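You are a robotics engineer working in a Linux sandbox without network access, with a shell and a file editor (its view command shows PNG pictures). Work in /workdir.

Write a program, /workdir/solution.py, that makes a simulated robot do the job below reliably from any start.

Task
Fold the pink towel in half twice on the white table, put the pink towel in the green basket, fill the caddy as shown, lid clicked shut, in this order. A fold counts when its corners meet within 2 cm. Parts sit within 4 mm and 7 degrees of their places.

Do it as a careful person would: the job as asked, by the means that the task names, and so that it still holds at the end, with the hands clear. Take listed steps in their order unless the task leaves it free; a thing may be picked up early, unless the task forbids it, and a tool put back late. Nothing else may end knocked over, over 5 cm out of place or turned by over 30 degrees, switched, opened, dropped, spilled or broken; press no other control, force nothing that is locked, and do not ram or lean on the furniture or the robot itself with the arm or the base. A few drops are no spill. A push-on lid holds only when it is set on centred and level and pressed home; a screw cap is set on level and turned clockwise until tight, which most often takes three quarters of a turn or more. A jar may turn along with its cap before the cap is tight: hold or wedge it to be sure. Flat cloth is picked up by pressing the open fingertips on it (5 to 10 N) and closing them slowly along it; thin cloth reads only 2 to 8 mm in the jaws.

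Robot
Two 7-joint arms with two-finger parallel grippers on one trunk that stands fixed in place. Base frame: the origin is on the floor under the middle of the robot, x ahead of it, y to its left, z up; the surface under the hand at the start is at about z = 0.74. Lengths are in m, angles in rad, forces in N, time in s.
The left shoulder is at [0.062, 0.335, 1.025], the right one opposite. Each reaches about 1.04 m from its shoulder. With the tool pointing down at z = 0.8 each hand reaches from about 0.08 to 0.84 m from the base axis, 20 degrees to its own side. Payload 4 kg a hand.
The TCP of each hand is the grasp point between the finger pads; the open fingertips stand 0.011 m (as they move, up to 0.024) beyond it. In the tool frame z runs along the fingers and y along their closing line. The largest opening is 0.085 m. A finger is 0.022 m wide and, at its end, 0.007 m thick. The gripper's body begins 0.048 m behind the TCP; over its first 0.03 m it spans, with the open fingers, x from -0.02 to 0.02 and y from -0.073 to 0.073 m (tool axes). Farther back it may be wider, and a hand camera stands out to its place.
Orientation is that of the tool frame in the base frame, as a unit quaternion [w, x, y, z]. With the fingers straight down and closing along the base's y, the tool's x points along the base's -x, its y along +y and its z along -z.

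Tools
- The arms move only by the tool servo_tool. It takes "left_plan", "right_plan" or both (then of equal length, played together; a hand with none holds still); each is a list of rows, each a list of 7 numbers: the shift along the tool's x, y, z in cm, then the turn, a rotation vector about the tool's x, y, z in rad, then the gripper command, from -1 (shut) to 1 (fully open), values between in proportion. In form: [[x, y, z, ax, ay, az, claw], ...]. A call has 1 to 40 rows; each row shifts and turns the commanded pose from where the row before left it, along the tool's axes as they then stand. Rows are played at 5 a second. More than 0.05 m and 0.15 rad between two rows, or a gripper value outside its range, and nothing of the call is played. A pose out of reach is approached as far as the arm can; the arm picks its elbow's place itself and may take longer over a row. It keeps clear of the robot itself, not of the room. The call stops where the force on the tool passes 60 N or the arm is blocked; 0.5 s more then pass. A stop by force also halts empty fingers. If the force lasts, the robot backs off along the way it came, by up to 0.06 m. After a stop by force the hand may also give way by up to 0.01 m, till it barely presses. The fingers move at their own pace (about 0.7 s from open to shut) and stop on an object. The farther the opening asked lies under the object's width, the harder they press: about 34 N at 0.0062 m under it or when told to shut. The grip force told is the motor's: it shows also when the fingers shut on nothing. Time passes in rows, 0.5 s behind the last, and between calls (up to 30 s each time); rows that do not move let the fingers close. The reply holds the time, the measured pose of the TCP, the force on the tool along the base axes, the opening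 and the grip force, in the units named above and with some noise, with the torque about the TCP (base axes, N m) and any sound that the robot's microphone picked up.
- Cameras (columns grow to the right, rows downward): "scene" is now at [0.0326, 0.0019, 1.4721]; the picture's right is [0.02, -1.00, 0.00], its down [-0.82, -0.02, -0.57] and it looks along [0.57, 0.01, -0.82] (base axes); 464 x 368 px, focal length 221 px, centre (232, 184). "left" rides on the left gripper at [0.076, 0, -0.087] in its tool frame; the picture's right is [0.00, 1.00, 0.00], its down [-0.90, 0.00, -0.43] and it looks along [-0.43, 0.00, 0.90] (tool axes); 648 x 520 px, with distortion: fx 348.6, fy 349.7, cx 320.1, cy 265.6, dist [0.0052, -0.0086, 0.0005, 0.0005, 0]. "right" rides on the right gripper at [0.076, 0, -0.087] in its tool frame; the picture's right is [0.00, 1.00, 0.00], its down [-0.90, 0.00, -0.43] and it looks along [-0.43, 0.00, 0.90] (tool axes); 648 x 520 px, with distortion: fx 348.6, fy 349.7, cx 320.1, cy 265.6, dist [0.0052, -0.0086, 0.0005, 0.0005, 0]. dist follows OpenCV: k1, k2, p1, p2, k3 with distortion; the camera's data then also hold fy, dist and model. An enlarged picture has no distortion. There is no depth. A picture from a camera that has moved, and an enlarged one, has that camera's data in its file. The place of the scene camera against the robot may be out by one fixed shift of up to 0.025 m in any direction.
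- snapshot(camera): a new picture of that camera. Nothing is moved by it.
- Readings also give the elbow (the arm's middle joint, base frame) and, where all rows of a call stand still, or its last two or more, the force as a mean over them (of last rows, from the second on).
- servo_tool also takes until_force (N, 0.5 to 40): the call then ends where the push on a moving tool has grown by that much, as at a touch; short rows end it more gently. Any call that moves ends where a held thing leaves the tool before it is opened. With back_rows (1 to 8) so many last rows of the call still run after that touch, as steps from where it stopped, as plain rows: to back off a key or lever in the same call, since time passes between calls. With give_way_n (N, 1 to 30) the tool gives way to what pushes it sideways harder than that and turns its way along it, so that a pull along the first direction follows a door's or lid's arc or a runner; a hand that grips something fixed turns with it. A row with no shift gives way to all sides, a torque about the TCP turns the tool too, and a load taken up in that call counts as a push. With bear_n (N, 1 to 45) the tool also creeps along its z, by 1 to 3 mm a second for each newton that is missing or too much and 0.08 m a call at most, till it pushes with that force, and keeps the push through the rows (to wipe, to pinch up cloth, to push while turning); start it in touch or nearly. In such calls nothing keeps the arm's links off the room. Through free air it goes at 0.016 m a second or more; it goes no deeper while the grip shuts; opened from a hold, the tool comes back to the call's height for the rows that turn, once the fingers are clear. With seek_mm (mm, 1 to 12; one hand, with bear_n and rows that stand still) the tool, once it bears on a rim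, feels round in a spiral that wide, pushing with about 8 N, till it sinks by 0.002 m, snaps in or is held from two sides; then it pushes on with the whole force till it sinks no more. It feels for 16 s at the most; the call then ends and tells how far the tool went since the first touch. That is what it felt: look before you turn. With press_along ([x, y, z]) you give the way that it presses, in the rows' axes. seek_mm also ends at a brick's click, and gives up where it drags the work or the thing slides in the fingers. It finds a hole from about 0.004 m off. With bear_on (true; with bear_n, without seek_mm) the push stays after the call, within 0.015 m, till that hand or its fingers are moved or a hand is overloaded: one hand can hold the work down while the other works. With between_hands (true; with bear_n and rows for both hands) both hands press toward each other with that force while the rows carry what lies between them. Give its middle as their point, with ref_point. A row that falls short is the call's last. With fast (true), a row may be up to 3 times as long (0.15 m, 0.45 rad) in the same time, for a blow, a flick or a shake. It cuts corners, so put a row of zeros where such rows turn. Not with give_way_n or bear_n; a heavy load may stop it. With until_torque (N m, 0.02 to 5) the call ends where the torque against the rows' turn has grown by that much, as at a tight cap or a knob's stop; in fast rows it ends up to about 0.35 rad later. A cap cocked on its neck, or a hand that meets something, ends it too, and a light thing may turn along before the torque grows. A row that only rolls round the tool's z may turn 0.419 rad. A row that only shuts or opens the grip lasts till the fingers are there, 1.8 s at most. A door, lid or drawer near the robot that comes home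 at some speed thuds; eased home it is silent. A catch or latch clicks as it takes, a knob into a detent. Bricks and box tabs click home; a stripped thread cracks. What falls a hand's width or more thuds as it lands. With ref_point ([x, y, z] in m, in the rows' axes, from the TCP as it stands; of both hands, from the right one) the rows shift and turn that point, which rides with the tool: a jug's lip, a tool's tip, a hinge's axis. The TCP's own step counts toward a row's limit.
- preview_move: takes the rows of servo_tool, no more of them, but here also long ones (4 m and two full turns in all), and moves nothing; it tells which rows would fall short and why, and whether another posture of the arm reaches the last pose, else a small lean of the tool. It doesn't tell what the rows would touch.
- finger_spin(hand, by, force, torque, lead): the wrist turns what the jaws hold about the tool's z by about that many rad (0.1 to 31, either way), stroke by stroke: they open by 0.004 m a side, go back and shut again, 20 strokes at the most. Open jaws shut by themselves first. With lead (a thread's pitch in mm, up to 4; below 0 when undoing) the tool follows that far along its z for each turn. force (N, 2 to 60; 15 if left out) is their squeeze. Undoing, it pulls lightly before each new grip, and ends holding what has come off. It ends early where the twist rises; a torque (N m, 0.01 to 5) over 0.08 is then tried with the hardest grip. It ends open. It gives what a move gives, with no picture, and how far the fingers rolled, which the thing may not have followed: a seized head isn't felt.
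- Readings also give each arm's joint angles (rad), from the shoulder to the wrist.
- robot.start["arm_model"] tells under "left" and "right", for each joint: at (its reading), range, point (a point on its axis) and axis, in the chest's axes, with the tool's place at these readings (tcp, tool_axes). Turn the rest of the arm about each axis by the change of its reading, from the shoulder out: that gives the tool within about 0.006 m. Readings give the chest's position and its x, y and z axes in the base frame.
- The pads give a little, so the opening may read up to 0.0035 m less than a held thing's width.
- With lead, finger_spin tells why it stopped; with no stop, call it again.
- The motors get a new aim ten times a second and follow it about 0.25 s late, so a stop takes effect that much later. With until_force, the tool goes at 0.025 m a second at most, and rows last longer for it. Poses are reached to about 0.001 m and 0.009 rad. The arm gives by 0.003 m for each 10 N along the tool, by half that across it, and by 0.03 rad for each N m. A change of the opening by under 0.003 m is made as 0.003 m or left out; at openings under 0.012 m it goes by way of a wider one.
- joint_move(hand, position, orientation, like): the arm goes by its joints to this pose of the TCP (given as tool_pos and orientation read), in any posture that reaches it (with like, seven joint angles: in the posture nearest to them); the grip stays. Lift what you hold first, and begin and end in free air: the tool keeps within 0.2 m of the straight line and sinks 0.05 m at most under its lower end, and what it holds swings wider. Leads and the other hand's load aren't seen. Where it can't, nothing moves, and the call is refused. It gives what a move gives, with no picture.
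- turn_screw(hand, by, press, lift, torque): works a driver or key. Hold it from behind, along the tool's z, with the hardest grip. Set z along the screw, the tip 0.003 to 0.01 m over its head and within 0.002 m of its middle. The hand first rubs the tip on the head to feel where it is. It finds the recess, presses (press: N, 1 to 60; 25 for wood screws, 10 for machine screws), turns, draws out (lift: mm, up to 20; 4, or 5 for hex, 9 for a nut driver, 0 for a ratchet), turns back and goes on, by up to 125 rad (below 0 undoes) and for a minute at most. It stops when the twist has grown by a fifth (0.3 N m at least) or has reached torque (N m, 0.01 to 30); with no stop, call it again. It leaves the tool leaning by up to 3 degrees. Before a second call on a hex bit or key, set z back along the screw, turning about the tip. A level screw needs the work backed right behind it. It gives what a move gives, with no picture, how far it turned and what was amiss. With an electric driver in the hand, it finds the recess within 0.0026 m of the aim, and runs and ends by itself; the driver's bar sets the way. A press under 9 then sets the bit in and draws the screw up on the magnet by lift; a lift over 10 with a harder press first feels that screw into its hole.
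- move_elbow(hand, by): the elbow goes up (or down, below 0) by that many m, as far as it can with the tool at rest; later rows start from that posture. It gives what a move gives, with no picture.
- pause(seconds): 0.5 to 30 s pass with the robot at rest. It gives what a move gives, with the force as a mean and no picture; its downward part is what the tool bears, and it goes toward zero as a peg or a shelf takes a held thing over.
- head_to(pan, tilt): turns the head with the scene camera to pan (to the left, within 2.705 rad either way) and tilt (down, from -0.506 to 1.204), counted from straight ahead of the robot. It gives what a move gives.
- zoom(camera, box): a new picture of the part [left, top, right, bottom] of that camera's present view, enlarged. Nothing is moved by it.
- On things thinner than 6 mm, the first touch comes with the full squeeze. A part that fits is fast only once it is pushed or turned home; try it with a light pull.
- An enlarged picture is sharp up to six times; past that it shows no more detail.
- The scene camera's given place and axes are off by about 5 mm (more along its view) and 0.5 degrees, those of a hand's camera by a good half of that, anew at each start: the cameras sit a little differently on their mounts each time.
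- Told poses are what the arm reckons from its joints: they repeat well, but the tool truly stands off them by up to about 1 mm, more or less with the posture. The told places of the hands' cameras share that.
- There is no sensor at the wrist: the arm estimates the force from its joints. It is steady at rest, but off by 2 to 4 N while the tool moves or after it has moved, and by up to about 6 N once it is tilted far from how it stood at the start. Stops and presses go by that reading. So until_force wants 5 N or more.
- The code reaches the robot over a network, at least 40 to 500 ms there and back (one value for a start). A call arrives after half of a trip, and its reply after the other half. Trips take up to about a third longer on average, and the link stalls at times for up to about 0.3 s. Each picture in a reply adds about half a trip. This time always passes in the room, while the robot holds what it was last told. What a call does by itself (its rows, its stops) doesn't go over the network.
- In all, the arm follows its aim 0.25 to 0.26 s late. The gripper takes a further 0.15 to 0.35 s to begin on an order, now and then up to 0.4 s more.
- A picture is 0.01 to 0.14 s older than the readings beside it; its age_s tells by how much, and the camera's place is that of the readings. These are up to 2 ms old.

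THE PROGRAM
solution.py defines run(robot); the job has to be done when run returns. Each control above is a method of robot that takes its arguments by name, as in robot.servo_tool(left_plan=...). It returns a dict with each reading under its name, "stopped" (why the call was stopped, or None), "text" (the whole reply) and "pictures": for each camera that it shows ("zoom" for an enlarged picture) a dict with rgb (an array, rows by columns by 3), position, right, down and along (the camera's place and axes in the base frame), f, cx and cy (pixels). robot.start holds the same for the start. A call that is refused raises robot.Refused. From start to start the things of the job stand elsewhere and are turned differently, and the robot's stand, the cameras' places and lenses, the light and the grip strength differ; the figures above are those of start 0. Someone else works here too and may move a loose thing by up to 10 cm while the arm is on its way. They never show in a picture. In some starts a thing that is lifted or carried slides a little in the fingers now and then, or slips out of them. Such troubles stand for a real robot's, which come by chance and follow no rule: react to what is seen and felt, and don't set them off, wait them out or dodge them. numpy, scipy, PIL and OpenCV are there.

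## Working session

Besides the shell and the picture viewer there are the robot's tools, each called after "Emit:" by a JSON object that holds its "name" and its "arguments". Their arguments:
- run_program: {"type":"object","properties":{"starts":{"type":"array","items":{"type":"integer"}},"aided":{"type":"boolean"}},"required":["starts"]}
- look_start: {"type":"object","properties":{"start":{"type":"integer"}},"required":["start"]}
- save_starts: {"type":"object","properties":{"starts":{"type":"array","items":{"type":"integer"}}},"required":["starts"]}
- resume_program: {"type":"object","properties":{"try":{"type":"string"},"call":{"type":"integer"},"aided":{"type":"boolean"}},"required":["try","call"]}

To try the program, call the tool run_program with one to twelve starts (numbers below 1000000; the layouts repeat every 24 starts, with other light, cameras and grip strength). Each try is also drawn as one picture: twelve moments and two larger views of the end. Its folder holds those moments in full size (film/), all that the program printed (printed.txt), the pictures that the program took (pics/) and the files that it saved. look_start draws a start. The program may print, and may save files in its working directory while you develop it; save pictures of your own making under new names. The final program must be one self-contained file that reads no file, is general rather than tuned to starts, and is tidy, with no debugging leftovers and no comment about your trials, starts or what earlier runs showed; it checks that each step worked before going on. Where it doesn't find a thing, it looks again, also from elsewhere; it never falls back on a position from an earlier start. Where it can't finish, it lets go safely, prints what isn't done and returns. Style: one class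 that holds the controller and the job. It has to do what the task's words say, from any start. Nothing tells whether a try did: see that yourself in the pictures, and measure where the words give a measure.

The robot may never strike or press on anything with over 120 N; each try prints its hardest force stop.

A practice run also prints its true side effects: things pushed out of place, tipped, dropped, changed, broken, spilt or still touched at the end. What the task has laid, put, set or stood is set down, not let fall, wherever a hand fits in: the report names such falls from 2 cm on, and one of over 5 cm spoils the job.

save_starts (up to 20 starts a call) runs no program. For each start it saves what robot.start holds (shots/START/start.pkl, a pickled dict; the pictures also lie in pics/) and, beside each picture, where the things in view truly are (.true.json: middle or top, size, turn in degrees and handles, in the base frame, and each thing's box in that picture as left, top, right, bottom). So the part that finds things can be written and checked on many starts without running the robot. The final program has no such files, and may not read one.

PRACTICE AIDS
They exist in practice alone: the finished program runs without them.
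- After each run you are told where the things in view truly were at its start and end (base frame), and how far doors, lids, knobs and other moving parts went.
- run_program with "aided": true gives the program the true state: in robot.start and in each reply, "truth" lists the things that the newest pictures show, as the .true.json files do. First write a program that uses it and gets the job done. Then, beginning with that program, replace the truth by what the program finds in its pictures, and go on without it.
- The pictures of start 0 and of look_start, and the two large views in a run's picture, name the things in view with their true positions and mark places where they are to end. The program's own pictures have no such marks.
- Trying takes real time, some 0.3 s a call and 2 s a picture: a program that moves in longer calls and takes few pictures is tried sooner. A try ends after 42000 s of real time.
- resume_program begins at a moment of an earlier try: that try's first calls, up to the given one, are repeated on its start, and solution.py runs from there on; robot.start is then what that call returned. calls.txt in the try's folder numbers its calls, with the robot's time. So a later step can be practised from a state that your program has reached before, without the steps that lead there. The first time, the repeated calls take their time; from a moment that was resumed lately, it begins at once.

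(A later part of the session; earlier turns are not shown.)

```bash
cd /workdir && cat src/c_motion.py src/d_look.py
```

```text
def columns(points):
    """Points, thinned out, with those that lie under them."""
    points = np.unique(np.round(points / 0.002), axis=0) * 0.002
    points = points[np.append(np.diff(points[:, :2], axis=0).any(1), True)]
    return np.vstack([points - drop * UP for drop in np.arange(0, points[:, 2].max() - TABLE_Z, 0.015)])


def room(place, axes, opening, points):
    """How far the gripper in a pose, with its camera and wrist, is from points."""
    x, y, z = ((points - place) @ axes).T
    inner, tip = opening / 2, fingertip(opening)
    tiers = [(-0.0115, 0.0115, inner + 0.0145, tip), (-0.014, 0.014, inner + 0.03, tip - 0.04),
             (-0.02, 0.02, inner + 0.04, -0.048), (-0.04, 0.1, 0.04, -0.07), (-0.07, 0.09, 0.05, -0.12)]
    return min(np.maximum.reduce([back - x, x - front, np.abs(y) - side, z - end]).min()
               for back, front, side, end in tiers)


class Job:
    """The controller of both arms and the job that they do. A step that didn't work raises RuntimeError."""

    def __init__(self, robot):
        self.robot = robot
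        self.state = dict(robot.start)
        self.opening = {hand: FULL_OPENING for hand in HANDS}
        self.shoulder = {hand: np.array([0.06, 0.33 * SIDE[hand], self.state["chest position"][2]]) for hand in HANDS}
        self.mount = {hand: np.zeros(6) for hand in HANDS}
        self.scene = self.view = prepared(robot.start["pictures"]["scene"])
        self.scene_shift, self.scene_errors = np.zeros(2), []
        self.basket = self.tray = self.caddy = self.lane = self.caddy_spot = self.stack = None
        self.loose, self.filled, self.heard = {}, [], ""
        self.facing = {hand: 0.0 for hand in HANDS}
        self.bite = {hand: 0.0 for hand in HANDS}

    # ------------------------------------------------------------------ motion

    def call(self, name, **arguments):
        reply = getattr(self.robot, name)(**arguments)
        self.state.update(reply)
        self.heard += str(reply.get("heard", ""))
        return reply

    def pose(self, hand):
        w, x, y, z = self.state[hand + "_orientation"]
        return np.array(self.state[hand + "_tool_pos"]), Rotation.from_quat([x, y, z, w]).as_matrix()

    def gap(self, hand):
        return self.state[hand + "_opening"]

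    def tips(self, hand):
        return placed(self.pose(hand), [0, 0, fingertip(self.gap(hand))])

    def posture(self, hand, place, axes):
        """The joint angles that come nearest to a pose with the elbow up, and how far it is out of reach."""
        wrist = place - WRIST_TO_TCP * axes[:, 2] - self.shoulder[hand]
        span, outward = np.linalg.norm(wrist), unit(wrist[:2])
        bend = math.acos(np.clip((span ** 2 - UPPER_ARM ** 2 - FOREARM ** 2) / (2 * UPPER_ARM * FOREARM), -1, 1))
        lift = math.acos(wrist[2] / span) - math.atan2(FOREARM * math.sin(bend), UPPER_ARM + FOREARM * math.cos(bend))
        forearm = at(outward * math.sin(lift + bend), math.cos(lift + bend))
        yaw, lean = yaw_and_lean(axes)
        angles = [-SIDE[hand] * heading(wrist), lift, 0.0, bend, 0.0, math.pi - lift - bend - lean @ outward,
                  -SIDE[hand] * wrap(yaw - heading(wrist))]
        return angles, max(span - WRIST_SPAN[1], WRIST_SPAN[0] - span,
                           0.2 * (math.acos(forearm @ axes[:, 2]) - WRIST_BEND))

    def roll(self, hand, place, axes):
        """How far the last joint is from the middle of its range in a pose."""
        return -SIDE[hand] * self.posture(hand, place, axes)[0][6]

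    def reaching(self, hand, tips, yaw, lean=(0.0, 0.0), opening=0.0, along=None):
        """A waypoint with the fingertips at a place, leant no more than the arm needs to get there."""
        along = unit((tips - self.shoulder[hand])[:2]) if along is None else along
        options = []
        for extra in sorted(np.arange(-0.8, 0.81, 0.025), key=abs):
            axes = tool_axes(yaw, lean + extra * along)
            place = tips - fingertip(opening) * axes[:, 2]
            options.append((self.posture(hand, place, axes)[1], (place, axes, opening)))
            if options[-1][0] <= 0:
                break
        return min(options, key=lambda option: option[0])[1]

    def leg(self, hand, start, goal, roll):
        """Poses between two poses, as a function of 0..1, turning the way that the wrist allows."""
        (yaw0, lean0), (yaw1, lean1) = yaw_and_lean(start[1]), yaw_and_lean(goal[1])
        swing = wrap(yaw1 - yaw0)
        end_roll = roll + swing + wrap(self.roll(hand, *goal) - self.roll(hand, *start) - swing)
        if abs(end_roll) > math.pi and abs(swing) > 0.5:
            swing -= math.copysign(2 * math.pi, end_roll)
            end_roll = wrap(end_roll)

        def between(s):
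            return (start[0] + s * (goal[0] - start[0]), tool_axes(yaw0 + s * swing, lean0 + s * (lean1 - lean0)))

        return between, math.hypot(swing, np.linalg.norm(lean1 - lean0)), end_roll

    def rows(self, paths, step):
        """Each hand's servo rows through its waypoints, the waypoint that each row is bound for, and the last places."""
        plans, bound = {hand: [] for hand in paths}, []
        now = {hand: (*self.pose(hand), self.opening[hand]) for hand in paths}
        roll = {hand: -SIDE[hand] * self.state[hand + "_joint angles"][6] for hand in paths}
        for number, waypoints in enumerate(zip(*paths.values())):
            legs, count = {}, 1
            for hand, waypoint in zip(paths, waypoints):
                goal = [old if new is None else new for old, new in zip(now[hand], waypoint)]
                between, angle, roll[hand] = self.leg(hand, now[hand][:2], goal[:2], roll[hand])
                count = max(count, math.ceil(np.linalg.norm(goal[0] - now[hand][0]) / step), math.ceil(angle / 0.14))
                legs[hand] = between, now[hand][2], goal[2]
                now[hand] = goal
            bound += [number] * count
            for hand, (between, first, last) in legs.items():
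                for i in range(count):
                    (place, axes), (next_place, next_axes) = between(i / count), between((i + 1) / count)
                    plans[hand].append([*(100 * axes.T @ (next_place - place)), *turn_vector(axes.T @ next_axes),
                                        claw(first + (last - first) * (i + 1) / count)])
        return plans, bound, {hand: goal[0] for hand, goal in now.items()}

    def follow(self, paths, step=0.04, rest=0, resumes=6, **options):
        """Leads the hands through their waypoints (place, axes, opening; None keeps a value); tells of a stop.

        A stop for a thing that left the tool doesn't count while the fingers still have something between them.
        """
        plans, bound, ends = self.rows(paths, step)
        for plan in plans.values():
            plan += [[0.0] * 6 + plan[-1][6:]] * rest
        for first in range(0, len(bound) + rest, 40):
            part = {hand: np.array(plan[first:first + 40]).tolist() for hand, plan in plans.items()}
            reply = self.call("servo_tool", **{hand + "_plan": plan for hand, plan in part.items()}, **options)
            row = re.search(r"row (\d+)", reply["stopped"] or "")
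            row = max(int(row[1]) - 1, 0) if row else -1
            for hand, plan in part.items():
                self.opening[hand] = (plan[min(row, len(plan) - 1)][6] + 1) / 2 * FULL_OPENING
            if reply["stopped"] or "out of reach" in reply["text"]:
                break
        if resumes and "left the tool" in (reply["stopped"] or "") and min(map(self.gap, paths)) > HELD_GAP:
            number = bound[min(first + max(row, 0), len(bound) - 1)]
            return self.follow({hand: path[number:] for hand, path in paths.items()}, step, rest, resumes - 1, **options)
        short = any(np.linalg.norm(self.pose(hand)[0] - ends[hand]) > 0.025 for hand in paths)
        if "left" in paths:
            self.tuck_elbow("left")
        return reply["stopped"] or ("a hand fell short" if short else None)

    def tuck_elbow(self, hand):
        """Brings an elbow that has wandered outward back up."""
        wrist = placed(self.pose(hand), [0, 0, -WRIST_TO_TCP]) - self.shoulder[hand]
        elbow = np.array(self.state[hand + "_elbow"]) - self.shoulder[hand]
        if SIDE[hand] * elbow[:2] @ across(unit(wrist[:2])) > 0.04 and SIDE[hand] * elbow[1] > 0.01:
            self.call("move_elbow", hand=hand, by=0.05)

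    def move(self, hand, place=None, axes=None, opening=None, **options):
        return self.follow({hand: [(place, axes, opening)]}, **options)

    def shift(self, hand, by, **options):
        return self.move(hand, self.pose(hand)[0] + by, **options)

    def rise(self, *hands):
        """Takes the hands straight up to the height at which they travel."""
        if any(self.tips(hand)[2] < TRAVEL_Z - 0.02 for hand in hands):
            self.follow({hand: [self.reaching(hand, at(self.tips(hand), max(self.tips(hand)[2], TRAVEL_Z)),
                                              *yaw_and_lean(self.pose(hand)[1]), self.opening[hand])]
                         for hand in hands}, step=0.048)

    def swing(self, hand, place, axes, opening=None):
        """Takes an empty hand up and by its joints over a pose, which also puts its elbow up."""
        self.rise(hand)
        tips = place + fingertip(self.opening[hand]) * axes[:, 2]
        place, axes, _ = self.reaching(hand, at(tips, max(tips[2], TRAVEL_Z)), *yaw_and_lean(axes), self.opening[hand])
        x, y, z, w = Rotation.from_matrix(axes).as_quat()
        try:
            self.call("joint_move", hand=hand, position=place.tolist(), orientation=[float(v) for v in (w, x, y, z)],
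                      like=[float(v) for v in self.posture(hand, place, axes)[0]])
        except self.robot.Refused:
            self.move(hand, place, axes)
        if opening is not None and abs(opening - self.opening[hand]) > 0.001:
            self.move(hand, opening=opening)

    def park(self, *hands):
        """Takes empty hands out of the scene camera's view of the table's middle."""
        self.rise(*hands)
        for hand in hands:
            aside = -0.33 if hand == "right" else 0.3 if self.basket is None else np.clip(self.basket[0][1], 0.25, 0.5)
            if np.linalg.norm(self.pose(hand)[0] - [0.38, aside, 1.08]) > 0.02:
                self.swing(hand, np.array([0.38, aside, 1.08]), tool_axes(0))

    # ------------------------------------------------------------------ looking

    def picture(self, hand):
        """A new picture of a hand's camera, in which the fingers count as hiding."""
        picture = prepared(remounted(self.call("snapshot", camera=hand)["pictures"][hand], self.mount[hand]))
        return hidden(picture, [placed(self.pose(hand), body) for body in fingers(self.gap(hand))], 5)

    def look(self, hand, target, distance, yaw, pitch=0.25):
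        """A picture of a place from above, which shows it just over the fingers."""
        axes = tool_axes(yaw, pitch * way(yaw))
        tips = target - axes @ (CAMERA_PLACE + distance * np.array([-0.3, 0, 0.954]) - [0, 0, fingertip(FULL_OPENING)])
        place, axes, opening = self.reaching(hand, tips, yaw, pitch * way(yaw), FULL_OPENING)
        self.swing(hand, place, axes, opening)
        if np.linalg.norm(place - self.pose(hand)[0]) > 0.01:
            self.move(hand, place, axes)
        return self.picture(hand)

    def turn_head(self, target):
        sight = at(target, TABLE_Z) - self.scene["position"]
        self.call("head_to", pan=heading(sight), tilt=min(math.atan2(-sight[2], np.linalg.norm(sight[:2])), 1.2))
        self.scene = prepared(self.call("snapshot", camera="scene")["pictures"]["scene"])

    def overview(self, middle, half):
        """An enlarged picture of the scene camera round a place on the table."""
        target = at(middle - self.scene_shift, TABLE_Z)
        size = np.array(self.scene["open"].shape[::-1])
        reach = size * min(self.scene["f"] * half / np.linalg.norm(target - self.scene["position"]) / size[1], 0.5)
        centre = np.clip(project(self.scene, [target])[0], reach, size - reach)
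        zoom = self.call("zoom", camera="scene", box=[*map(float, centre - reach), *map(float, centre + reach)])
        picture = prepared(zoom["pictures"]["zoom"])
        return {**picture, "position": picture["position"] + at(self.scene_shift, 0)}

    def sight(self, colour, middle, half, least):
        """About where the largest patch of a colour lies; the head turns further till it sees one, then a hand looks."""
        for aside in (0.0, 0.3, -0.3, None):
            if aside is None:
                picture = self.look("left" if middle[1] > 0.1 else "right", at(middle, TABLE_Z), 0.5, 0.0)
            else:
                self.turn_head(middle + [0, aside])
                picture = self.overview(middle, max(half))
            found = patches(picture, colour, middle, half, TABLE_Z + 0.02, 0.003)
            if found and area(found[0][0]) > least:
                return bounding_box(found[0][0])[0]
        raise RuntimeError(f"nothing {colour} is to be seen on the table")

    def find_basket(self, near):
        """Notes the middle, size and yaw of the basket's rim."""
        for yaw in (0.0, -0.7, 0.7, 0.0):
            found = patches(self.look("left", at(near, RIM_Z), 0.4, yaw), "green", near, 0.3, RIM_Z, 0.002)
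            if found:
                near, size, _ = self.basket = bounding_box(found[0][0])
                if size.min() > 0.19 and found[0][1].mean() > 0.8:
                    return
        raise RuntimeError("the green basket is not to be found")

    def find_parts(self, keys, near, half):
        """Notes where parts stand near a place, looking from more sides while one is missing."""
        pictures, missing = [], list(keys)
        for yaws in ((0.0, 1.2), (-1.2,), (0.6,)):
            pictures += [self.look("right", at(near, TRAY_Z + 0.03), 0.4, yaw) for yaw in yaws]
            for key in list(missing):
                pose, belief = find_part(PARTS[key], pictures, near, half)
                if belief > 0.25:
                    self.loose[key] = (pose[0], self.tray[1]) if self.tray and PARTS[key].nestle else pose
                    missing.remove(key)
            if not missing:
                break
        return missing

    def survey(self):
        """Finds the basket, the tray and the parts, and the lane between them in which the towel is folded."""
        self.park(*HANDS)
        near = self.sight("green", np.array([0.5, 0.25]), (0.3, 0.6), 0.01)
        dish = self.sight("blue", near - [0.04, 0.6], (0.15, 0.4), 0.0012)
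        self.find_basket(near)
        if "dish" in self.find_parts(PARTS, dish + [0.095, -0.02], (0.17, 0.24)):
            raise RuntimeError("the soap dish is not to be found")
        yaw = wrap(heading(self.loose["dish"][1][:, 0]) + math.pi / 2, math.pi) - math.pi / 2
        self.tray = standing(placed(standing(self.loose["dish"][0], 0, yaw), at(-DISH_ON_TRAY, 0)), TABLE_Z, yaw)
        self.mark_lane()
        self.caddy_spot = np.array([max(self.lane.front + 0.07, 0.41), self.tray[0][1] - 0.34])
        self.turn_head(self.lane.middle)

    def mark_lane(self):
        middle, size, yaw = self.basket
        rim = placed(standing(middle, 0, yaw), block((-size[0] / 2, size[0] / 2), [-size[1] / 2], [0]))
        edge = placed(self.tray, block([-TRAY[0] / 2], (-TRAY[1] / 2, TRAY[1] / 6), [0]))
        left, right = rim[:, 1].min(), edge[:, 1].max()
        front = max(middle[0] - size[0] / 2, 0.29)
        self.lane = SimpleNamespace(left=left, right=right, front=front,
                                    middle=np.array([front + 0.15, max(left - 0.2, (left + right) / 2 - 0.012)]))
```

```bash
cd /workdir && cat src/f_parts.py src/g_whole.py
```

```text
    # ------------------------------------------------------------------ taking and moving things

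    def ground(self, key, xy):
        """The height at which a thing's foot stands at a place."""
        if key in PARTS and self.caddy is not None and math.dist(seated(PARTS[key], self.caddy)[0][:2], xy[:2]) < 0.02:
            return TABLE_Z + PARTS[key].seat
        on_tray = key in PARTS and np.all(np.abs(placed(inverse(self.tray), at(xy, 0))[:2]) < TRAY / 2)
        return TRAY_Z if on_tray else TABLE_Z

    def surroundings(self, key):
        """Points on every thing but one, by thing."""
        poses = {**self.loose, **{other: seated(PARTS[other], self.caddy) for other in self.filled}}
        return {other: placed(pose, skin(THINGS[other])) for other, pose in poses.items() if other != key}

    def seen(self, key, pictures, half):
        """A thing's pose near where it was last seen, or None if the pictures don't bear one out."""
        near = self.loose[key][0]
        if key == "caddy":
            pose, share, count = find_caddy(pictures[-1:], near, half)
            return pose if share > 0.45 and count > 70 else None
        part = PARTS[key]
        pose, belief = find_part(part, pictures, near, half, self.ground(key, near))
        if belief < 0.25:
            return None
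        yaw, sway = heading(pose[1][:, 0]), 0.015 * (key == "comb")
        if part.nestle:
            yaw = heading((self.tray if self.ground(key, pose[0]) == TRAY_Z else self.loose[key])[1][:, 0])
        return part_fit(part, pictures, standing(pose[0], self.ground(key, pose[0]), yaw),
                        (0.003, 0.003, 0, sway, sway, 0.1 * (part.turns == 2)), reaches=(6, 4, 3, 3))[0]

    def best_grip(self, key):
        """How the fingers have most room round a thing: their turn against it, their waypoint, the nearest neighbour."""
        thing, pose = THINGS[key], self.loose[key]
        others = {other: columns(points) for other, points in self.surroundings(key).items()
                  if np.linalg.norm((points - pose[0])[:, :2], axis=1).min() < 0.14}
        options = []
        for angle, offset, slack, pitch in itertools.product(
                thing.facing + np.linspace(0, 2 * math.pi, thing.turns or 16, endpoint=False),
                (0, 0.012, -0.012) if thing.turns == 2 else (0,), (0.024, 0.012),
                (0, 0.2, -0.2, 0.4, -0.4) if thing.turns == 2 else (0,)):
            yaw, tips = heading(pose[1][:, 0]) + angle, placed(pose, [offset, 0, thing.grip])
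            lifted = self.reaching("right", tips + 0.06 * UP, yaw, pitch * way(yaw), thing.width, way(yaw))[:2]
            tilt, roll = np.linalg.norm(lifted[1][:2, 2]), abs(self.roll("right", *lifted))
            grip = (tips + 0.011 * tilt * UP - fingertip(thing.width) * lifted[1][:, 2], lifted[1],
                    min(thing.width + slack, FULL_OPENING))
            space, neighbour = min([(0.01, "")] + [(room(*grip, points), other) for other, points in others.items()])
            cost = (0.3 * abs(offset) - 0.2 * slack - space + 0.025 * tilt + 0.0003 * roll
                    + max(self.posture("right", *lifted)[1], 0) + 0.2 * max(roll - WRIST_ROLL, 0))
            options.append(SimpleNamespace(cost=cost, angle=angle, grip=grip, space=space, neighbour=neighbour))
        return min(options, key=lambda option: option.cost)

    def locate(self, key):
        """Looks at a thing from the side on which the fingers will close, and from further sides if need be."""
        pose = self.loose[key]
        outward = heading(pose[0] - self.shoulder["right"])
        yaw = outward + wrap(heading(self.best_grip(key).grip[1][:, 1]) - outward, math.pi)
        for distance, angle, half in ((0.3, yaw, 0.13), (0.4, outward, 0.22), (0.4, outward + 1.2, 0.3)):
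            picture = self.look("right", pose[0] + 0.5 * THINGS[key].grip * UP, distance, angle,
                                -0.2 * (key == "tube"))
            found = self.seen(key, [picture], half)
            if found is not None:
                self.loose[key] = found
                return [picture]
        raise RuntimeError(f"the {THINGS[key].name} does not stand where it can be seen")

    def close_in(self, key, aside):
        """Brings the open fingers down round a thing; gives its turn against them, or None if it isn't between them."""
        pictures = self.locate(key)
        plan = self.best_grip(key)
        if plan.space < 0.002 and plan.neighbour in ("mug", "tube") and plan.neighbour in self.loose:
            self.set_aside(plan.neighbour)
            return None
        place, axes, opening = plan.grip
        over = max(skin(THINGS[key])[:, 2].max() - THINGS[key].grip + 0.035, 0.07) * UP
        self.swing("right", place + over, axes, opening)
        self.follow({"right": [self.within_reach(place + over, axes)]}, step=0.03)
        pictures.append(self.picture("right"))
        found = self.seen(key, pictures, 0.015)
        if found is None or math.dist(found[0][:2], self.loose[key][0][:2]) > 0.015:
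            return None
        if THINGS[key].turns == 0:
            found = (found[0], self.loose[key][1])
        self.loose[key] = found
        plan = self.best_grip(key)
        place, axes, opening = plan.grip
        place = place + aside * axes[:, 1]
        self.follow({"right": [self.within_reach(place + over, axes, opening), (place + over - 0.025 * UP, axes, None)]})
        self.move("right", place, step=0.005, until_force=8)
        if self.pose("right")[0][2] - place[2] < 0.007 and self.still_there(key, self.loose[key], pictures[-1]):
            return plan.angle
        self.shift("right", over, step=0.02)
        return None

    def still_there(self, key, pose, before):
        """Whether a new picture shows a thing in its pose about as plainly as an earlier one did."""
        picture = self.picture("right")
        if key == "caddy":
            found, share, _ = caddy_fit([picture], pose)
            return share > 0.3 and math.dist(found[0], pose[0]) < 0.008
        others = [placed(seated(PARTS[other], self.caddy), piece) for other in self.filled if other == "comb"
                  for piece in PARTS[other].pieces]
        poses = [(pose[0] + aside * self.pose("right")[1][:, 1], pose[1]) for aside in (-0.002, 0.0, 0.002)]
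        now, then = (max(likeness(PARTS[key], [view], near) for near in poses)
                     for view in (hidden(picture, others), hidden(before, others)))
        return now > min(0.2, 0.5 * then - 0.1)

    def pick(self, key):
        """Takes a thing in the right hand and lifts it; gives its pose in the tool frame."""
        thing = THINGS[key]
        for aside in (0.0, 0.0, 0.004, -0.004, 0.0, 0.0):
            angle = self.close_in(key, aside)
            if angle is None:
                continue
            self.move("right", opening=0.0, rest=1)
            gripped_at = self.pose("right")
            place, axes = composed(inverse(gripped_at), self.loose[key])
            if abs(self.gap("right") - thing.width) < 0.006:
                self.shift("right", 0.06 * UP, step=0.015)
            if self.gap("right") > 0.4 * thing.width and self.pose("right")[0][2] - self.loose[key][0][2] > thing.grip + 0.04:
                pitch = math.atan2(-axes[0, 2], -axes[2, 2])
                square = turn([0, pitch, 0]) @ tool_axes(0) @ turn([0, 0, -(thing.facing if key in PARTS else angle)])
                held = (place + thing.grip * axes[:, 2]) * [1, 0, 1] - thing.grip * square[:, 2], square
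                self.loose[key] = composed(gripped_at, held)
                return held
            self.release(key)
        raise RuntimeError(f"the {thing.name} could not be gripped")

    def within_reach(self, place, axes, opening=None):
        """A waypoint of the right hand, leant a little if the arm doesn't reach it as it is."""
        opening = self.opening["right"] if opening is None else opening
        return self.reaching("right", place + fingertip(opening) * axes[:, 2], *yaw_and_lean(axes), opening)

    def bring(self, key, held, pose, **options):
        """Takes the held thing to a pose, or till it touches, and checks that it is still in the hand."""
        self.follow({"right": [self.within_reach(*composed(pose, inverse(held)))]}, **options)
        if self.gap("right") < 0.4 * THINGS[key].width:
            self.loose[key] = standing(composed(self.pose("right"), held)[0], TABLE_Z, heading(pose[1][:, 0]))
            raise RuntimeError(f"the {THINGS[key].name} slipped")

    def convey(self, key, held, goal):
        """Carries the held thing over all that stands on the way, to above a goal."""
        start = composed(self.pose("right"), held)
        points = np.vstack([start[0], goal[0], *self.surroundings(key).values()])
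        line = np.linspace(start[0], goal[0], 20)
        near = np.linalg.norm(points[:, None, :2] - line[:, :2], axis=2).min(1) < 0.1 + 0.08 * (key == "caddy")
        height = points[near, 2].max() + 0.025
        inward = 0.08 * (key == "caddy") * unit((self.shoulder["right"] - start[0]) * [1, 0, 0])
        self.bring(key, held, (at(start[0] + inward, height), start[1]), step=0.03)
        self.bring(key, held, (at(goal[0], height), goal[1]))

    def release(self, key):
        self.move("right", opening=min(THINGS[key].width + 0.016, FULL_OPENING), rest=1)
        self.shift("right", 0.07 * UP, step=0.02)

    def set_down(self, key, held, goal):
        self.convey(key, held, goal)
        self.bring(key, held, (goal[0] + 0.05 * UP, goal[1]))
        self.bring(key, held, (goal[0] - 0.005 * UP, goal[1]), step=0.004, until_force=7 + 3 * (key == "caddy"))
        self.release(key)
        self.loose[key] = goal

    def with_retries(self, key, step):
        """Picks a thing up and does a step with it; where that fails, the thing goes back and is picked up anew."""
        for _ in range(5):
            held = self.pick(key)
            origin = self.loose[key]
            try:
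                return step(held)
            except RuntimeError as setback:
                print("Trying again:", setback)
                if self.holds("right"):
                    self.set_down(key, held, origin)
                self.hands_free()
        raise RuntimeError(f"the {THINGS[key].name} is not in its place")

    def set_aside(self, key):
        """Stands a part on the free table behind the caddy's place."""
        spots = [self.caddy_spot + [0.15, aside] for aside in (0.08, -0.02)]
        others = np.vstack(list(self.surroundings(key).values()) or [[0, 0, 0]])[:, :2]
        spot = max(spots, key=lambda xy: min(np.linalg.norm(others - xy, axis=1).min(), 0.09))
        self.with_retries(key, lambda held: self.set_down(key, held, standing(spot, TABLE_Z, -math.pi / 2)))

    def clear_lane(self):
        """Makes room for the towel: parts that stand in the lane go aside, and the basket back by a little."""
        for key in ("mug", "tube"):
            if key in self.loose and self.loose[key][0][1] > self.lane.middle[1] + self.nearer()[1] - 0.27:
                self.set_aside(key)
        self.park("right")
        lack = TOWEL[1] + sum(LANE_MARGINS) + 0.035 - (self.lane.left - self.lane.right)
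        return self.slide_basket(min(lack, 0.095)) if lack > 0.005 else 0.0

    def slide_basket(self, by):
        """Pushes the basket to the left or the right, with both fingers against its inner wall; gives how far it went."""
        middle, size, yaw = self.basket
        side = across(way(yaw)) * np.sign(by)
        wall = middle + side * (size[1] / 2 - 0.018)
        start, end = (self.reaching("left", at(place, RIM_Z - 0.012), yaw - math.pi / 2, 0.35 * side * (by > 0),
                                    FULL_OPENING)
                      for place in (wall - 0.012 * side, wall + [0, by]))
        self.swing("left", *start)
        self.move("left", start[0] + 0.04 * UP, start[1])
        if self.move("left", *start, step=0.005, until_force=8) is None:
            self.move("left", *end, step=0.005, until_force=15)
        self.shift("left", at(-0.006 * side, 0.06), step=0.02)
        self.find_basket(middle + [0, by])
        self.mark_lane()
        return self.basket[0][1] - middle[1]

    def move_caddy(self):
        """Takes the caddy from behind the towel to the free end of the table, where it is filled."""
        self.loose["caddy"] = standing(self.in_lane(0.22, -0.03), TABLE_Z, 0.0)
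        goal = standing(self.caddy_spot, TABLE_Z, -math.pi / 2)
        self.with_retries("caddy", lambda held: self.set_down("caddy", held, goal))
        self.park("right")

    # ------------------------------------------------------------------ filling the caddy

    def measure_caddy(self):
        """Finds the caddy exactly, and how the right camera sits on its mount, from three sides."""
        self.locate("caddy")
        pose = self.loose["caddy"]
        pictures = [self.look("right", pose[0] + CADDY[2] * UP, 0.25, yaw, 0.3) for yaw in (math.pi / 2, 0, -math.pi / 2)]
        pose, mount, share, _ = fitted(pictures, caddy_matches, (at(pose[0], TABLE_Z), pose[1]),
                                       (0.005, 0.005, 0, 0, 0, 0.05), mount_doubt=(0.003,) * 3 + (0.005,) * 3)
        if share < 0.5:
            raise RuntimeError("the caddy's edges are not clear")
        self.caddy = self.loose["caddy"] = pose
        self.mount["right"] += mount

    def watch_caddy(self, picture):
        """Notes where the caddy is now; it looks all over the picture if the caddy has moved."""
        pose, share, count = caddy_fit([picture], self.caddy, self.filled)
        if share < 0.5:
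            pose, share, count = max((pose, share, count), find_caddy([picture], self.caddy[0], 0.12, self.filled),
                                     key=lambda candidate: candidate[1] * candidate[2])
        if share < 0.35 or count < 20:
            return False
        self.caddy = self.loose["caddy"] = (at(pose[0], TABLE_Z), pose[1])
        return True

    def in_hand(self, key, held):
        """The held part's pose in the tool frame as a new picture shows it, which also shows the caddy."""
        part, picture, tool = PARTS[key], self.picture("right"), self.pose("right")
        before = [placed(seated(PARTS[other], self.caddy), piece) for other in self.filled for piece in PARTS[other].pieces
                  if (PARTS[other].place - part.place) @ way(part.facing) > 0.02]
        slid, shifted = (part_fit(part, [hidden(picture, before)], composed(tool, held),
                                  (play, 0.0005, 0.004, 0.003, 0.006 * (part.grip > 0.05), 0.01),
                                  pivot=tool, reaches=(14, 8, 5, 3, 3)) for play in (0.0, 0.005))
        pose, _, share, _ = shifted if shifted[2] > slid[2] + 0.15 else slid
        self.watch_caddy(hidden(picture, [placed(pose, piece) for piece in part.pieces], 6))
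        return composed(inverse(tool), pose) if share > 0.3 else held, picture

    def over_place(self, key, height, ahead=0.0, aside=0.0):
        """The pose of a part over its place in the caddy; ahead counts towards the camera."""
        part = PARTS[key]
        return composed(self.caddy, (at(part.place + ahead * way(part.facing) + [0, aside], height),
                                     turn([-0.012 * part.nestle, 0, 0])))

    def insert(self, key, held):
        """Sets the held part into its place; where it meets the rim, it is lifted and tried a little further on."""
        part = PARTS[key]
        self.convey(key, held, self.over_place(key, 0.07))
        for height in (0.05, 0.016):
            held = self.in_hand(key, held)[0]
            self.bring(key, held, self.over_place(key, max(composed(self.pose("right"), held)[0][2] - TABLE_Z - 0.02, 0)))
            self.bring(key, held, self.over_place(key, part.rim + height), step=0.005 + 0.02 * (height > 0.02))
        for ahead in (0.0, 0.0, 0.002, -0.002, 0.004, -0.004, 0.006, -0.006):
            held = self.in_hand(key, held)[0]
            self.bring(key, held, self.over_place(key, part.rim + 0.01, ahead), step=0.004)
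            if part.nestle:
                self.bring(key, held, self.over_place(key, part.seat + 0.012, ahead), step=0.002, until_force=7)
            if not part.nestle or composed(self.pose("right"), held)[0][2] < TABLE_Z + part.seat + 0.016:
                if part.nestle:
                    self.bring(key, held, self.over_place(key, part.seat + 0.011, ahead, 0.0022 * part.nestle))
                self.bring(key, held, self.over_place(key, part.seat - 0.008, ahead, 0.0022 * part.nestle),
                           step=0.002, until_force=7)
                held, picture = self.in_hand(key, held)
                if composed(self.pose("right"), held)[0][2] < TABLE_Z + (part.rim + part.seat) / 2:
                    self.release(key)
                    return picture
            self.bring(key, held, self.over_place(key, part.rim + 0.016, ahead), step=0.005)
        raise RuntimeError(f"the {part.name} does not go in")

    def press_lid(self):
        """Presses the lid home with the fingertips, till it clicks."""
        self.move("right", opening=0.02)
        place, axes, _ = self.reaching("right", self.over_place("lid", PARTS["lid"].seat + 0.029)[0],
                                       heading(self.caddy[1][:, 0]), opening=0.02)
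        self.move("right", place, axes, step=0.02)
        self.move("right", place - 0.025 * UP, step=0.001, until_force=40)
        if "snap" not in self.heard:
            self.move("right", place - 0.022 * UP, step=0.001)
        self.move("right", place + 0.06 * UP, step=0.02)
        self.move("right", place + 0.06 * UP)
        if "snap" not in self.heard:
            raise RuntimeError("the lid did not click")

    def check_seat(self, key, before):
        """Checks that a part that was let go has stayed in its place, and measures those that have play there."""
        part = PARTS[key]
        goal = self.loose[key] = seated(part, self.caddy)
        if not self.still_there(key, goal, before):
            raise RuntimeError(f"the {part.name} does not sit in its place")
        if part.cover == 1:
            pose, _, share, _ = part_fit(part, [self.picture("right")], goal, (0.004, 0.004, 0, 0, 0, 0.1 * part.turns))
            if share > 0.5 and (math.dist(pose[0], goal[0]) > 0.0037 or pose[1][:, 0] @ goal[1][:, 0] < math.cos(0.11)):
                self.loose[key] = pose
                raise RuntimeError(f"the {part.name} sits askew")

    def fill(self, key):
        def step(held):
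            self.heard = ""
            self.check_seat(key, self.insert(key, held))
            if key == "lid":
                self.press_lid()

        if key not in self.loose and self.find_parts([key], self.tray[0][:2], 0.3):
            raise RuntimeError(f"the {PARTS[key].name} is not to be found")
        self.with_retries(key, step)
        del self.loose[key]
        self.filled.append(key)

    # ------------------------------------------------------------------ the whole job

    def hands_free(self):
        """Lowers whatever a hand still holds till it rests, lets go and takes the hands up."""
        for hand in HANDS:
            if self.holds(hand):
                self.shift(hand, (CLOTH_Z + 0.02 - self.tips(hand)[2]) * UP, step=0.005, until_force=8)
            if self.opening[hand] == 0:
                self.move(hand, opening=min(self.gap(hand) + 0.03, FULL_OPENING), rest=1)
        self.rise(*HANDS)

    def do_towel(self, todo):
        slid = self.clear_lane()
        try:
            self.fold_and_stow()
            del todo[:2]
        finally:
            self.hands_free()
            if slid > 0.03:
                self.slide_basket(-slid)

    def work(self):
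        todo = ["fold the towel", "put the towel in the basket"] + [f"set in the {part.name}" for part in PARTS.values()]
        try:
            self.survey()
            self.do_towel(todo)
            self.park("left")
            self.measure_caddy()
            self.find_parts(PARTS, self.tray[0][:2], (0.2, 0.26))
            for key in PARTS:
                self.fill(key)
                del todo[0]
        except (RuntimeError, self.robot.Refused) as failure:
            print(f"Stopped, because {failure}. Not done: {', '.join(todo)}.")
        self.hands_free()
```

```bash
cd /workdir && cat dev/dbg.py dev/tw.py dev/h12.py dev/build.sh; cat tmp/mvs.py
```

```text
import os, time, pickle, sys, traceback
LAYOUTS=np.array([[0.473, 0.22, 0.521, -0.319], [0.479, 0.34, 0.529, -0.356], [0.424, 0.423, 0.453, -0.273], [0.515, 0.506, 0.549, -0.132], [0.473, 0.264, 0.532, -0.273], [0.392, 0.378, 0.427, -0.282], [0.507, 0.388, 0.559, -0.274], [0.416, 0.31, 0.47, -0.32], [0.522, 0.251, 0.573, -0.357], [0.505, 0.333, 0.561, -0.355], [0.456, 0.418, 0.503, -0.248], [0.463, 0.36, 0.52, -0.316], [0.409, 0.326, 0.462, -0.325], [0.516, 0.428, 0.586, -0.244], [0.489, 0.419, 0.509, -0.261], [0.416, 0.336, 0.494, -0.355], [0.527, 0.295, 0.544, -0.336], [0.41, 0.602, 0.479, -0.041], [0.526, 0.603, 0.554, 0.016], [0.451, 0.39, 0.517, -0.307], [0.462, 0.342, 0.523, -0.31], [0.527, 0.315, 0.56, -0.353], [0.53, 0.296, 0.573, -0.362], [0.386, 0.478, 0.422, -0.144]])

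NAMES={'dish':'blue soap dish','soap':'yellow soap','lid':'soap dish lid','mug':'red tooth mug','tube':'toothpaste tube','comb':'wooden comb','brush':'orange toothbrush','caddy':'wash caddy'}
HT={'dish':.0195,'soap':.027,'lid':.023,'mug':.088,'tube':.124,'comb':.15,'brush':.178,'caddy':.036}
def fmt(v):
    if isinstance(v,SimpleNamespace): return '<'+' '.join(k+'='+fmt(x) for k,x in vars(v).items() if k in('tip','angle','flaw','inward','space','neighbour'))+'>'
    if isinstance(v,dict): return '{'+' '.join('%s:%s'%(k,fmt(x)) for k,x in list(v.items())[:4])+'}' if 'rgb' not in v else 'pic'
    if isinstance(v,(list,tuple)): return '('+' '.join(fmt(x) for x in v[:5])+')'
    if isinstance(v,np.ndarray): return '['+' '.join('%.4g'%round(x,4) for x in v.ravel())+']' if v.size<=6 else 'A'
    if isinstance(v,float): return '%.4g'%v
    return 'f' if callable(v) else str(v)
class Dev(Job):
    def __init__(s,robot):
        s.t0=time.time(); s.calls=0; s.logf=open('log.txt','w'); s.depth=0; s.known={}; s.state=dict(robot.start)
        if 'scene' not in robot.start.get('pictures',{}): robot.start['pictures']=robot.snapshot(camera='scene')['pictures']; s.calls=1
        super().__init__(robot); s.note(robot.start)
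        for h in HANDS:
            if s.state[h+'_opening']<0.083: s.opening[h]=0. if s.state[h+'_gripper_force']>3 else s.state[h+'_opening']
        try:
            v=[*s.known['green basket']['centre'][:2],*s.known['grey toiletries tray']['centre'][:2]]; s.layout=int(np.argmin(np.linalg.norm(LAYOUTS-v,axis=1)))
        except KeyError: s.layout=-1
    def note(s,r):
        for t in r.get('truth') or []:
            if 'centre' in t: s.known[t['name']]={**t,'call':s.calls}
    def log(s,*a):
        print('[%d %.0fs r%.0f]'%(s.calls,s.state['time'],time.time()-s.t0),' '*s.depth,*[fmt(x) for x in a],file=s.logf,flush=True)
    def T(s,key):
        t=s.known.get(NAMES.get(key,key)); return t if t and t['call']>=s.calls-1 else None
    def err(s,key,pose):
        t=s.T(key)
        if t is None or pose is None: return 'n/a'
        c=placed(pose,[0,-0.0025*(key=='brush'),HT[key]/2])
        return 'err%s yaw%.0f tilt%.1f/%d'%(fmt(((c-t['centre'])*1000).round(1)),math.degrees(wrap(heading(pose[1][:,0])-math.radians(t['yaw']),math.pi)),math.degrees(math.acos(min(pose[1][2,2],1))),t['tilt'])
    def call(s,name,**k):
        s.calls+=1; r=super().call(name,**k); s.note(r)
        if name in ('snapshot','zoom'):
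            f=sys._getframe(1)
            while f.f_code.co_name in('picture','look','overview','wrapped','<listcomp>','<dictcomp>','see_towel'): f=f.f_back
            p=r['pictures']['zoom' if name=='zoom' else k['camera']]; os.makedirs('my',exist_ok=True); n='my/%03d_%s'%(s.calls,f.f_code.co_name)
            cv2.imwrite(n+'.png',p['rgb'][:,:,::-1]); pickle.dump(({a:v for a,v in p.items() if a!='rgb'},r.get('truth'),{h:s.pose(h) for h in HANDS},k['camera']),open(n+'.pkl','wb'))
            t=s.T('pink towel')
            if t and not s.filled and s.caddy is None and t['call']==s.calls: s.log('TOWEL',' '.join(fmt(np.array(c)) for c in t['own_corners']),'open',t.get('lies_open'),'top',t.get('top_z'),'SPREAD',max(math.dist(a[:2],b[:2]) for a in t['own_corners'] for b in t['own_corners']))
        else:
            with open('moves.pkl','ab') as f: pickle.dump((s.calls,name,k,None,{a:b for a,b in r.items() if a not in ('pictures','truth')}),f)
        extra=[l for l in r['text'].split('\n') if not l.startswith(('left_','right_','chest','head','time','taken','left joints allow','right joints allow','stops so far','hardest press')) and 'cx and cy' not in l]
        if extra: s.log('>',name,' | '.join(e[:110] for e in extra))
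        return r
    def snap(s,tag=None):
        if s.lane is not None: s.overview(s.lane.middle,0.3)
def traced(name,after=None):
    f=getattr(Job,name)
    def wrapped(s,*a,**k):
        if not after: s.log(name,*[x for x in a if not isinstance(x,tuple)])
        s.depth+=1
        try: r=f(s,*a,**k)
        except Exception as e: s.depth-=1; s.log('!!',name,repr(e)); raise
        s.depth-=1
        if after: s.log(name,*after(s,r,*a,**k))
        return r
    setattr(Dev,name,wrapped)
for n in 'fold turn_round survey clear_lane set_aside move_caddy pick insert press_lid fill lift_towel opposite_corner lift_by hang_anew spread_out hang_and_lay put_in_basket slide_basket hands_free let_go'.split(): traced(n)
traced('find_basket',lambda s,r,*a:(s.basket,s.T('green basket') and s.T('green basket')['centre']))
traced('mark_lane',lambda s,r:(s.lane.left,s.lane.right,s.lane.front,s.lane.middle))
traced('find_parts',lambda s,r,*a:('missing',r,'; '.join(k+' '+s.err(k,p) for k,p in s.loose.items())))
traced('seen',lambda s,r,key,*a:(key,s.err(key,r)))
traced('best_grip',lambda s,r,key:(key,r))
traced('close_in',lambda s,r,key,a:(key,a,'->',r,s.tips('right')))
traced('still_there',lambda s,r,key,p,b:(key,r,s.err(key,p)))
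traced('measure_caddy',lambda s,r:(s.err('caddy',s.caddy),s.mount['right']*1000))
traced('in_hand',lambda s,r,key,h:(key,'held',r[0][0],'same' if r[0] is h else '','gap',s.gap('right'),s.err(key,composed(s.pose('right'),r[0])),'| caddy',s.err('caddy',s.caddy),'| foot',composed(s.pose('right'),r[0])[0][2]-TABLE_Z))
traced('check_seat',lambda s,r,key,b:(key,s.err(key,seated(PARTS[key],s.caddy))))
traced('take_corners',lambda s,r,c,*a,**k:('gaps',[s.gap(h) for h in c],'bite',[s.bite[h] for h in c],'shift',s.scene_shift))
traced('seen_anew',lambda s,r,h,c,z:(h,c.tip,'->',r))
traced('gather',lambda s,r,hands,w:([s.gap(h) for h in hands],[s.tips(h) for h in hands]))
traced('carry',lambda s,r,w,*a:([s.gap(h) for h in w[0]],[s.tips(h) for h in w[0]]))
traced('near_corners',lambda s,r,*a:(r,))
traced('trail',lambda s,r,l:(l,'true',np.sort(np.linalg.norm(np.array(s.known['pink towel']['own_corners'])-s.tips('left'),axis=1)).round(3)))
traced('upper_corner',lambda s,r:(r,))
traced('rectangle',lambda s,r,*a:(list(r),'sides',np.linalg.norm(r-np.roll(r,1,0),axis=1)))
traced('check_corners',lambda s,r,*a:(r,))
def guarded(s,f):
    try: f()
    except Exception as e: s.log('END',traceback.format_exc()); print('END',repr(e))
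def K(s): return np.array(s.known['pink towel']['own_corners'])
def name_corners(s):
    c=K(s); o=np.argsort(-c[:,1]); l=sorted(o[:2],key=lambda i:c[i,2]); pair={0:1,1:0,2:3,3:2}
    s.ids=[l[0],l[1],pair[l[1]],pair[l[0]]]
def spread(c): return max(math.dist(a[:2],b[:2]) for a in c for b in c)
def report(s,tag):
    c=K(s)[s.ids]
    if tag=='fold1': s.log('##',tag,'D-A',((c[1]-c[0])*1000).round(),'C-B',((c[2]-c[3])*1000).round(),'AB %.0f'%(1000*math.dist(c[0],c[3])))
    else: s.log('##',tag,'A',c[0],'D C B',*[((x-c[0])*1000).round() for x in c[1:]],'spread %.0f'%(1000*spread(c)))
    return c
RUN=int(os.getcwd().split('/')[-1].split('_')[0]) if os.getcwd().split('/')[-1][:3].isdigit() else 0
def state9(s):
    s.lane=SimpleNamespace(left=.2035,right=-.205,front=.395,middle=np.array([.545,.0335])); s.basket=(np.array([.505,.336]),np.array([.218,.247]),.07); s.scene_shift=np.array([.003,.006])
def framed(s,tag,inward):
    c=K(s)[s.ids]; R=turn([0,0,-inward])[:2,:2]
    s.log('##',tag,'A',c[0],'(in,left) D C B',*[(np.append(R@(x-c[0])[:2],x[2]-c[0][2])*1000).round() for x in c[1:]],'spread %.0f'%(1000*spread(c)))
def state0(s):
    s.lane=SimpleNamespace(left=.1814,right=-.1678,front=.3682,middle=np.array([.5182,-.0052])); s.basket=(np.array([.4766,.3131]),np.array([.2167,.2461]),-.083); s.scene_shift=np.array([-0.021,0.002])
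    s.bite={h:0.016 for h in HANDS}
def peek(s,target,yaw,elev,dist,lean=0.0):
    """camera on the side yaw of the target"""
    axes=tool_axes(yaw,-lean*way(yaw)); cam=target+dist*at(math.cos(elev)*way(yaw),math.sin(elev))
    tips=cam-axes@(CAMERA_PLACE-[0,0,fingertip(FULL_OPENING)])
    w=s.reaching('left',tips,yaw,-lean*way(yaw),FULL_OPENING)
    if s.tips('left')[2]<0.95 and abs(wrap(yaw_and_lean(s.pose('left')[1])[0]-yaw))<1.2: s.move('left',*w)
    else: s.swing('left',*w); s.move('left',*w)
    place,axes=s.pose('left'); d=(target-place)@axes-CAMERA_PLACE; z=d@[-0.43,0,0.9]
    u,v=320+349*d[1]/z,265+349*(d@[-0.9,0,-0.43])/z; u,v=np.clip(u,120,528),np.clip(v,96,424)
    s.call('zoom',camera='left',box=[float(u-120),float(v-96),float(u+120),float(v+96)])
def rect_err(s,r,tag):
    c=K(s); s.log('##',tag,'seen-true',*[((min(r,key=lambda p:math.dist(p,x[:2]))-x[:2])*1000).round() for x in c[s.ids]],'sides',(np.linalg.norm(r-np.roll(r,1,0),axis=1)*1000).round())
def name_flat(s):
    c=K(s); o=np.argsort(c[:,0]); l=max(o[:2],key=lambda i:c[i,1]); s.ids=[l,3-l,3-(l^1),l^1]   # A near left (inner), D far left (outer), C far right (outer), B near right
    s.log('## flat',*c[s.ids])
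def state21(s):
    s.lane=SimpleNamespace(left=.1797,right=-.23,front=.4163,middle=np.array([.5663,-.0203])); s.basket=(np.array([.525,.3171]),np.array([.2175,.2466]),.1419); s.scene_shift=np.array([-0.0141,0.0079])
    s.bite={h:0.016 for h in HANDS}
def stacked(s,tag,yaw):
    """offsets in the stack's frame (x toward the open edge, y toward the second crease)"""
    c=K(s)[s.ids]; R=turn([0,0,-yaw])[:2,:2]; v=[np.append(R@(x-c[0])[:2],x[2]-c[0][2])*1000 for x in c]
    s.log('##',tag,'yaw %.0f'%math.degrees(yaw),'A',c[0],'D C B',*[x.round() for x in v[1:]],'C-B',(v[2]-v[3])[:2].round(),'spread %.0f'%(1000*spread(c)))
def watch_folds(s,peeks=True):
    rect,fold,check=s.rectangle,s.fold,s.check_corners
    def rect2(middle,shape):
        r=None
        try: r=rect(middle,shape)
        finally:
            if shape is OPEN: name_flat(s)
            elif shape is HALVED: report(s,'fold1')
            else: stacked(s,'fold2',0.33 if r is None else heading(r[2]-r[1]))
        rect_err(s,r,'rect'); return r
    def check2(c,limit):
        try: c=check(c,limit)
        finally:
            if c.tip[1]>s.lane.left: stacked(s,'basket',heading(c.inward)-0.75*math.pi)
        if peeks:
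            out=heading(-c.inward); t=at(c.tip+0.008*c.inward,0.755)
            peek(s,t,-math.pi/2,1.55,0.2)
            for yaw,elev,dist in ((out,0.85,0.2),): peek(s,t,yaw,elev,dist,0.25)
        return c
    s.rectangle=rect2; s.check_corners=check2
def pairs(s,tag,snap=True):
    if snap: s.snap()
    c=K(s)[s.ids]; A,D,C,B=c; d=lambda p,q:'%s=%.0f'%(fmt(((p-q)*1000).round()),1000*math.dist(p[:2],q[:2]))
    s.log('##',tag,'gap',s.gap('left'),'A',((A-s.tips('left'))*1000).round(),'A-D',d(A,D),'B-C',d(B,C),'B-A',d(B,A),'C-D',d(C,D),'spread %.0f'%(1000*spread(c)))
def reach(s,tag):
    s.snap(); c=K(s)[s.ids]; p=s.tips('left')-0.025*s.pose('left')[1][:,2]; r=np.linalg.norm(c-p,axis=1)*1000
    s.log('##',tag,'gap',s.gap('left'),'ADCB',*[(x*1000).round() for x in c-s.tips('left')],'A-D %.0f B-C %.0f C-D %.0f'%(r[0]-r[1],r[3]-r[2],r[2]-r[1]))
def top_view(s,yaw=-math.pi/2):
    s.look('left',at(K(s)[:,:2].mean(0)*0.5+0.5*np.array(s.known['pink towel']['centre'][:2]),0.755),0.26,yaw)
def run(robot):
    s=Dev(robot); s.log('layout',s.layout)
    rect,check,again,lift,towel=s.rectangle,s.check_corners,s.hang_anew,s.lift_towel,s.fold_and_stow
    def rect2(middle,shape):
        r=None
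        try: r=rect(middle,shape)
        finally:
            if shape is OPEN: name_flat(s); s.log('## parity',s.ids[0])
            elif shape is HALVED: report(s,'fold1')
            else: pairs(s,'fold2',False)
        rect_err(s,r,'rect'); return r
    def check2(c,limit):
        try: c=check(c,limit)
        finally:
            if c.tip[1]>s.lane.left: pairs(s,'basket',False)
        peek(s,at(c.tip+0.008*c.inward,0.755),heading(-c.inward),0.7,0.2,0.35)
        return c
    def timed(f):
        def g(*a,**k):
            if time.time()-s.t0>LIMIT: raise SystemError('enough')
            return f(*a,**k)
        return g
    def towel2():
        try: towel()
        except SystemError: s.log('## towel given up')
    fill=s.fill
    def fill2(key):
        if time.time()-s.t0>LIMIT+3300: raise SystemError('enough')
        fill(key)
    s.rectangle=rect2; s.check_corners=check2; s.hang_anew=timed(again); s.lift_towel=timed(lift); s.fold_and_stow=towel2; s.fill=fill2
    guarded(s,s.work)
    if s.caddy is not None:
        s.look('right',s.caddy[0]+0.05*UP,0.35,0.0)
        for key in s.filled: s.log('FINAL',key,s.err(key,seated(PARTS[key],s.caddy)))
LIMIT=5400
#!/bin/bash
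cd /workdir; if [ $# -gt 0 ]; then (cat src/[a-y]*_*.py dev/dbg.py; echo "TAG='$(date +%s)'"; cat "$@") > solution.py; else cat src/*.py > solution.py; fi; python3 -m py_compile solution.py
import pickle,sys,numpy as np
def moves(d):
    out=[]
    with open(d+'/moves.pkl','rb') as f:
        while True:
            try: out.append(pickle.load(f))
            except EOFError: return out
if __name__=='__main__':
    d='runs/'+sys.argv[1]; a,b=int(sys.argv[2]),int(sys.argv[3])
    for n,name,k,_,r in moves(d):
        if a<=n<=b:
            print(n,name,{x:(len(y) if x.endswith('plan') else y if not isinstance(y,list) else np.round(y,2).tolist()) for x,y in k.items()})
            for h in ('left','right'): print('    ',h,np.round(r[h+'_tool_pos'],3),'q',np.round(r[h+'_joint angles'],2),'elb',np.round(r[h+'_elbow'],2))
            ex=[l for l in r['text'].split('\n') if not l.startswith(('left_','right_','chest','head','time','taken','left joints allow','right joints allow','stops so far','hardest press')) and 'cx and cy' not in l]
            if ex: print('   >',' | '.join(ex)[:900])
```

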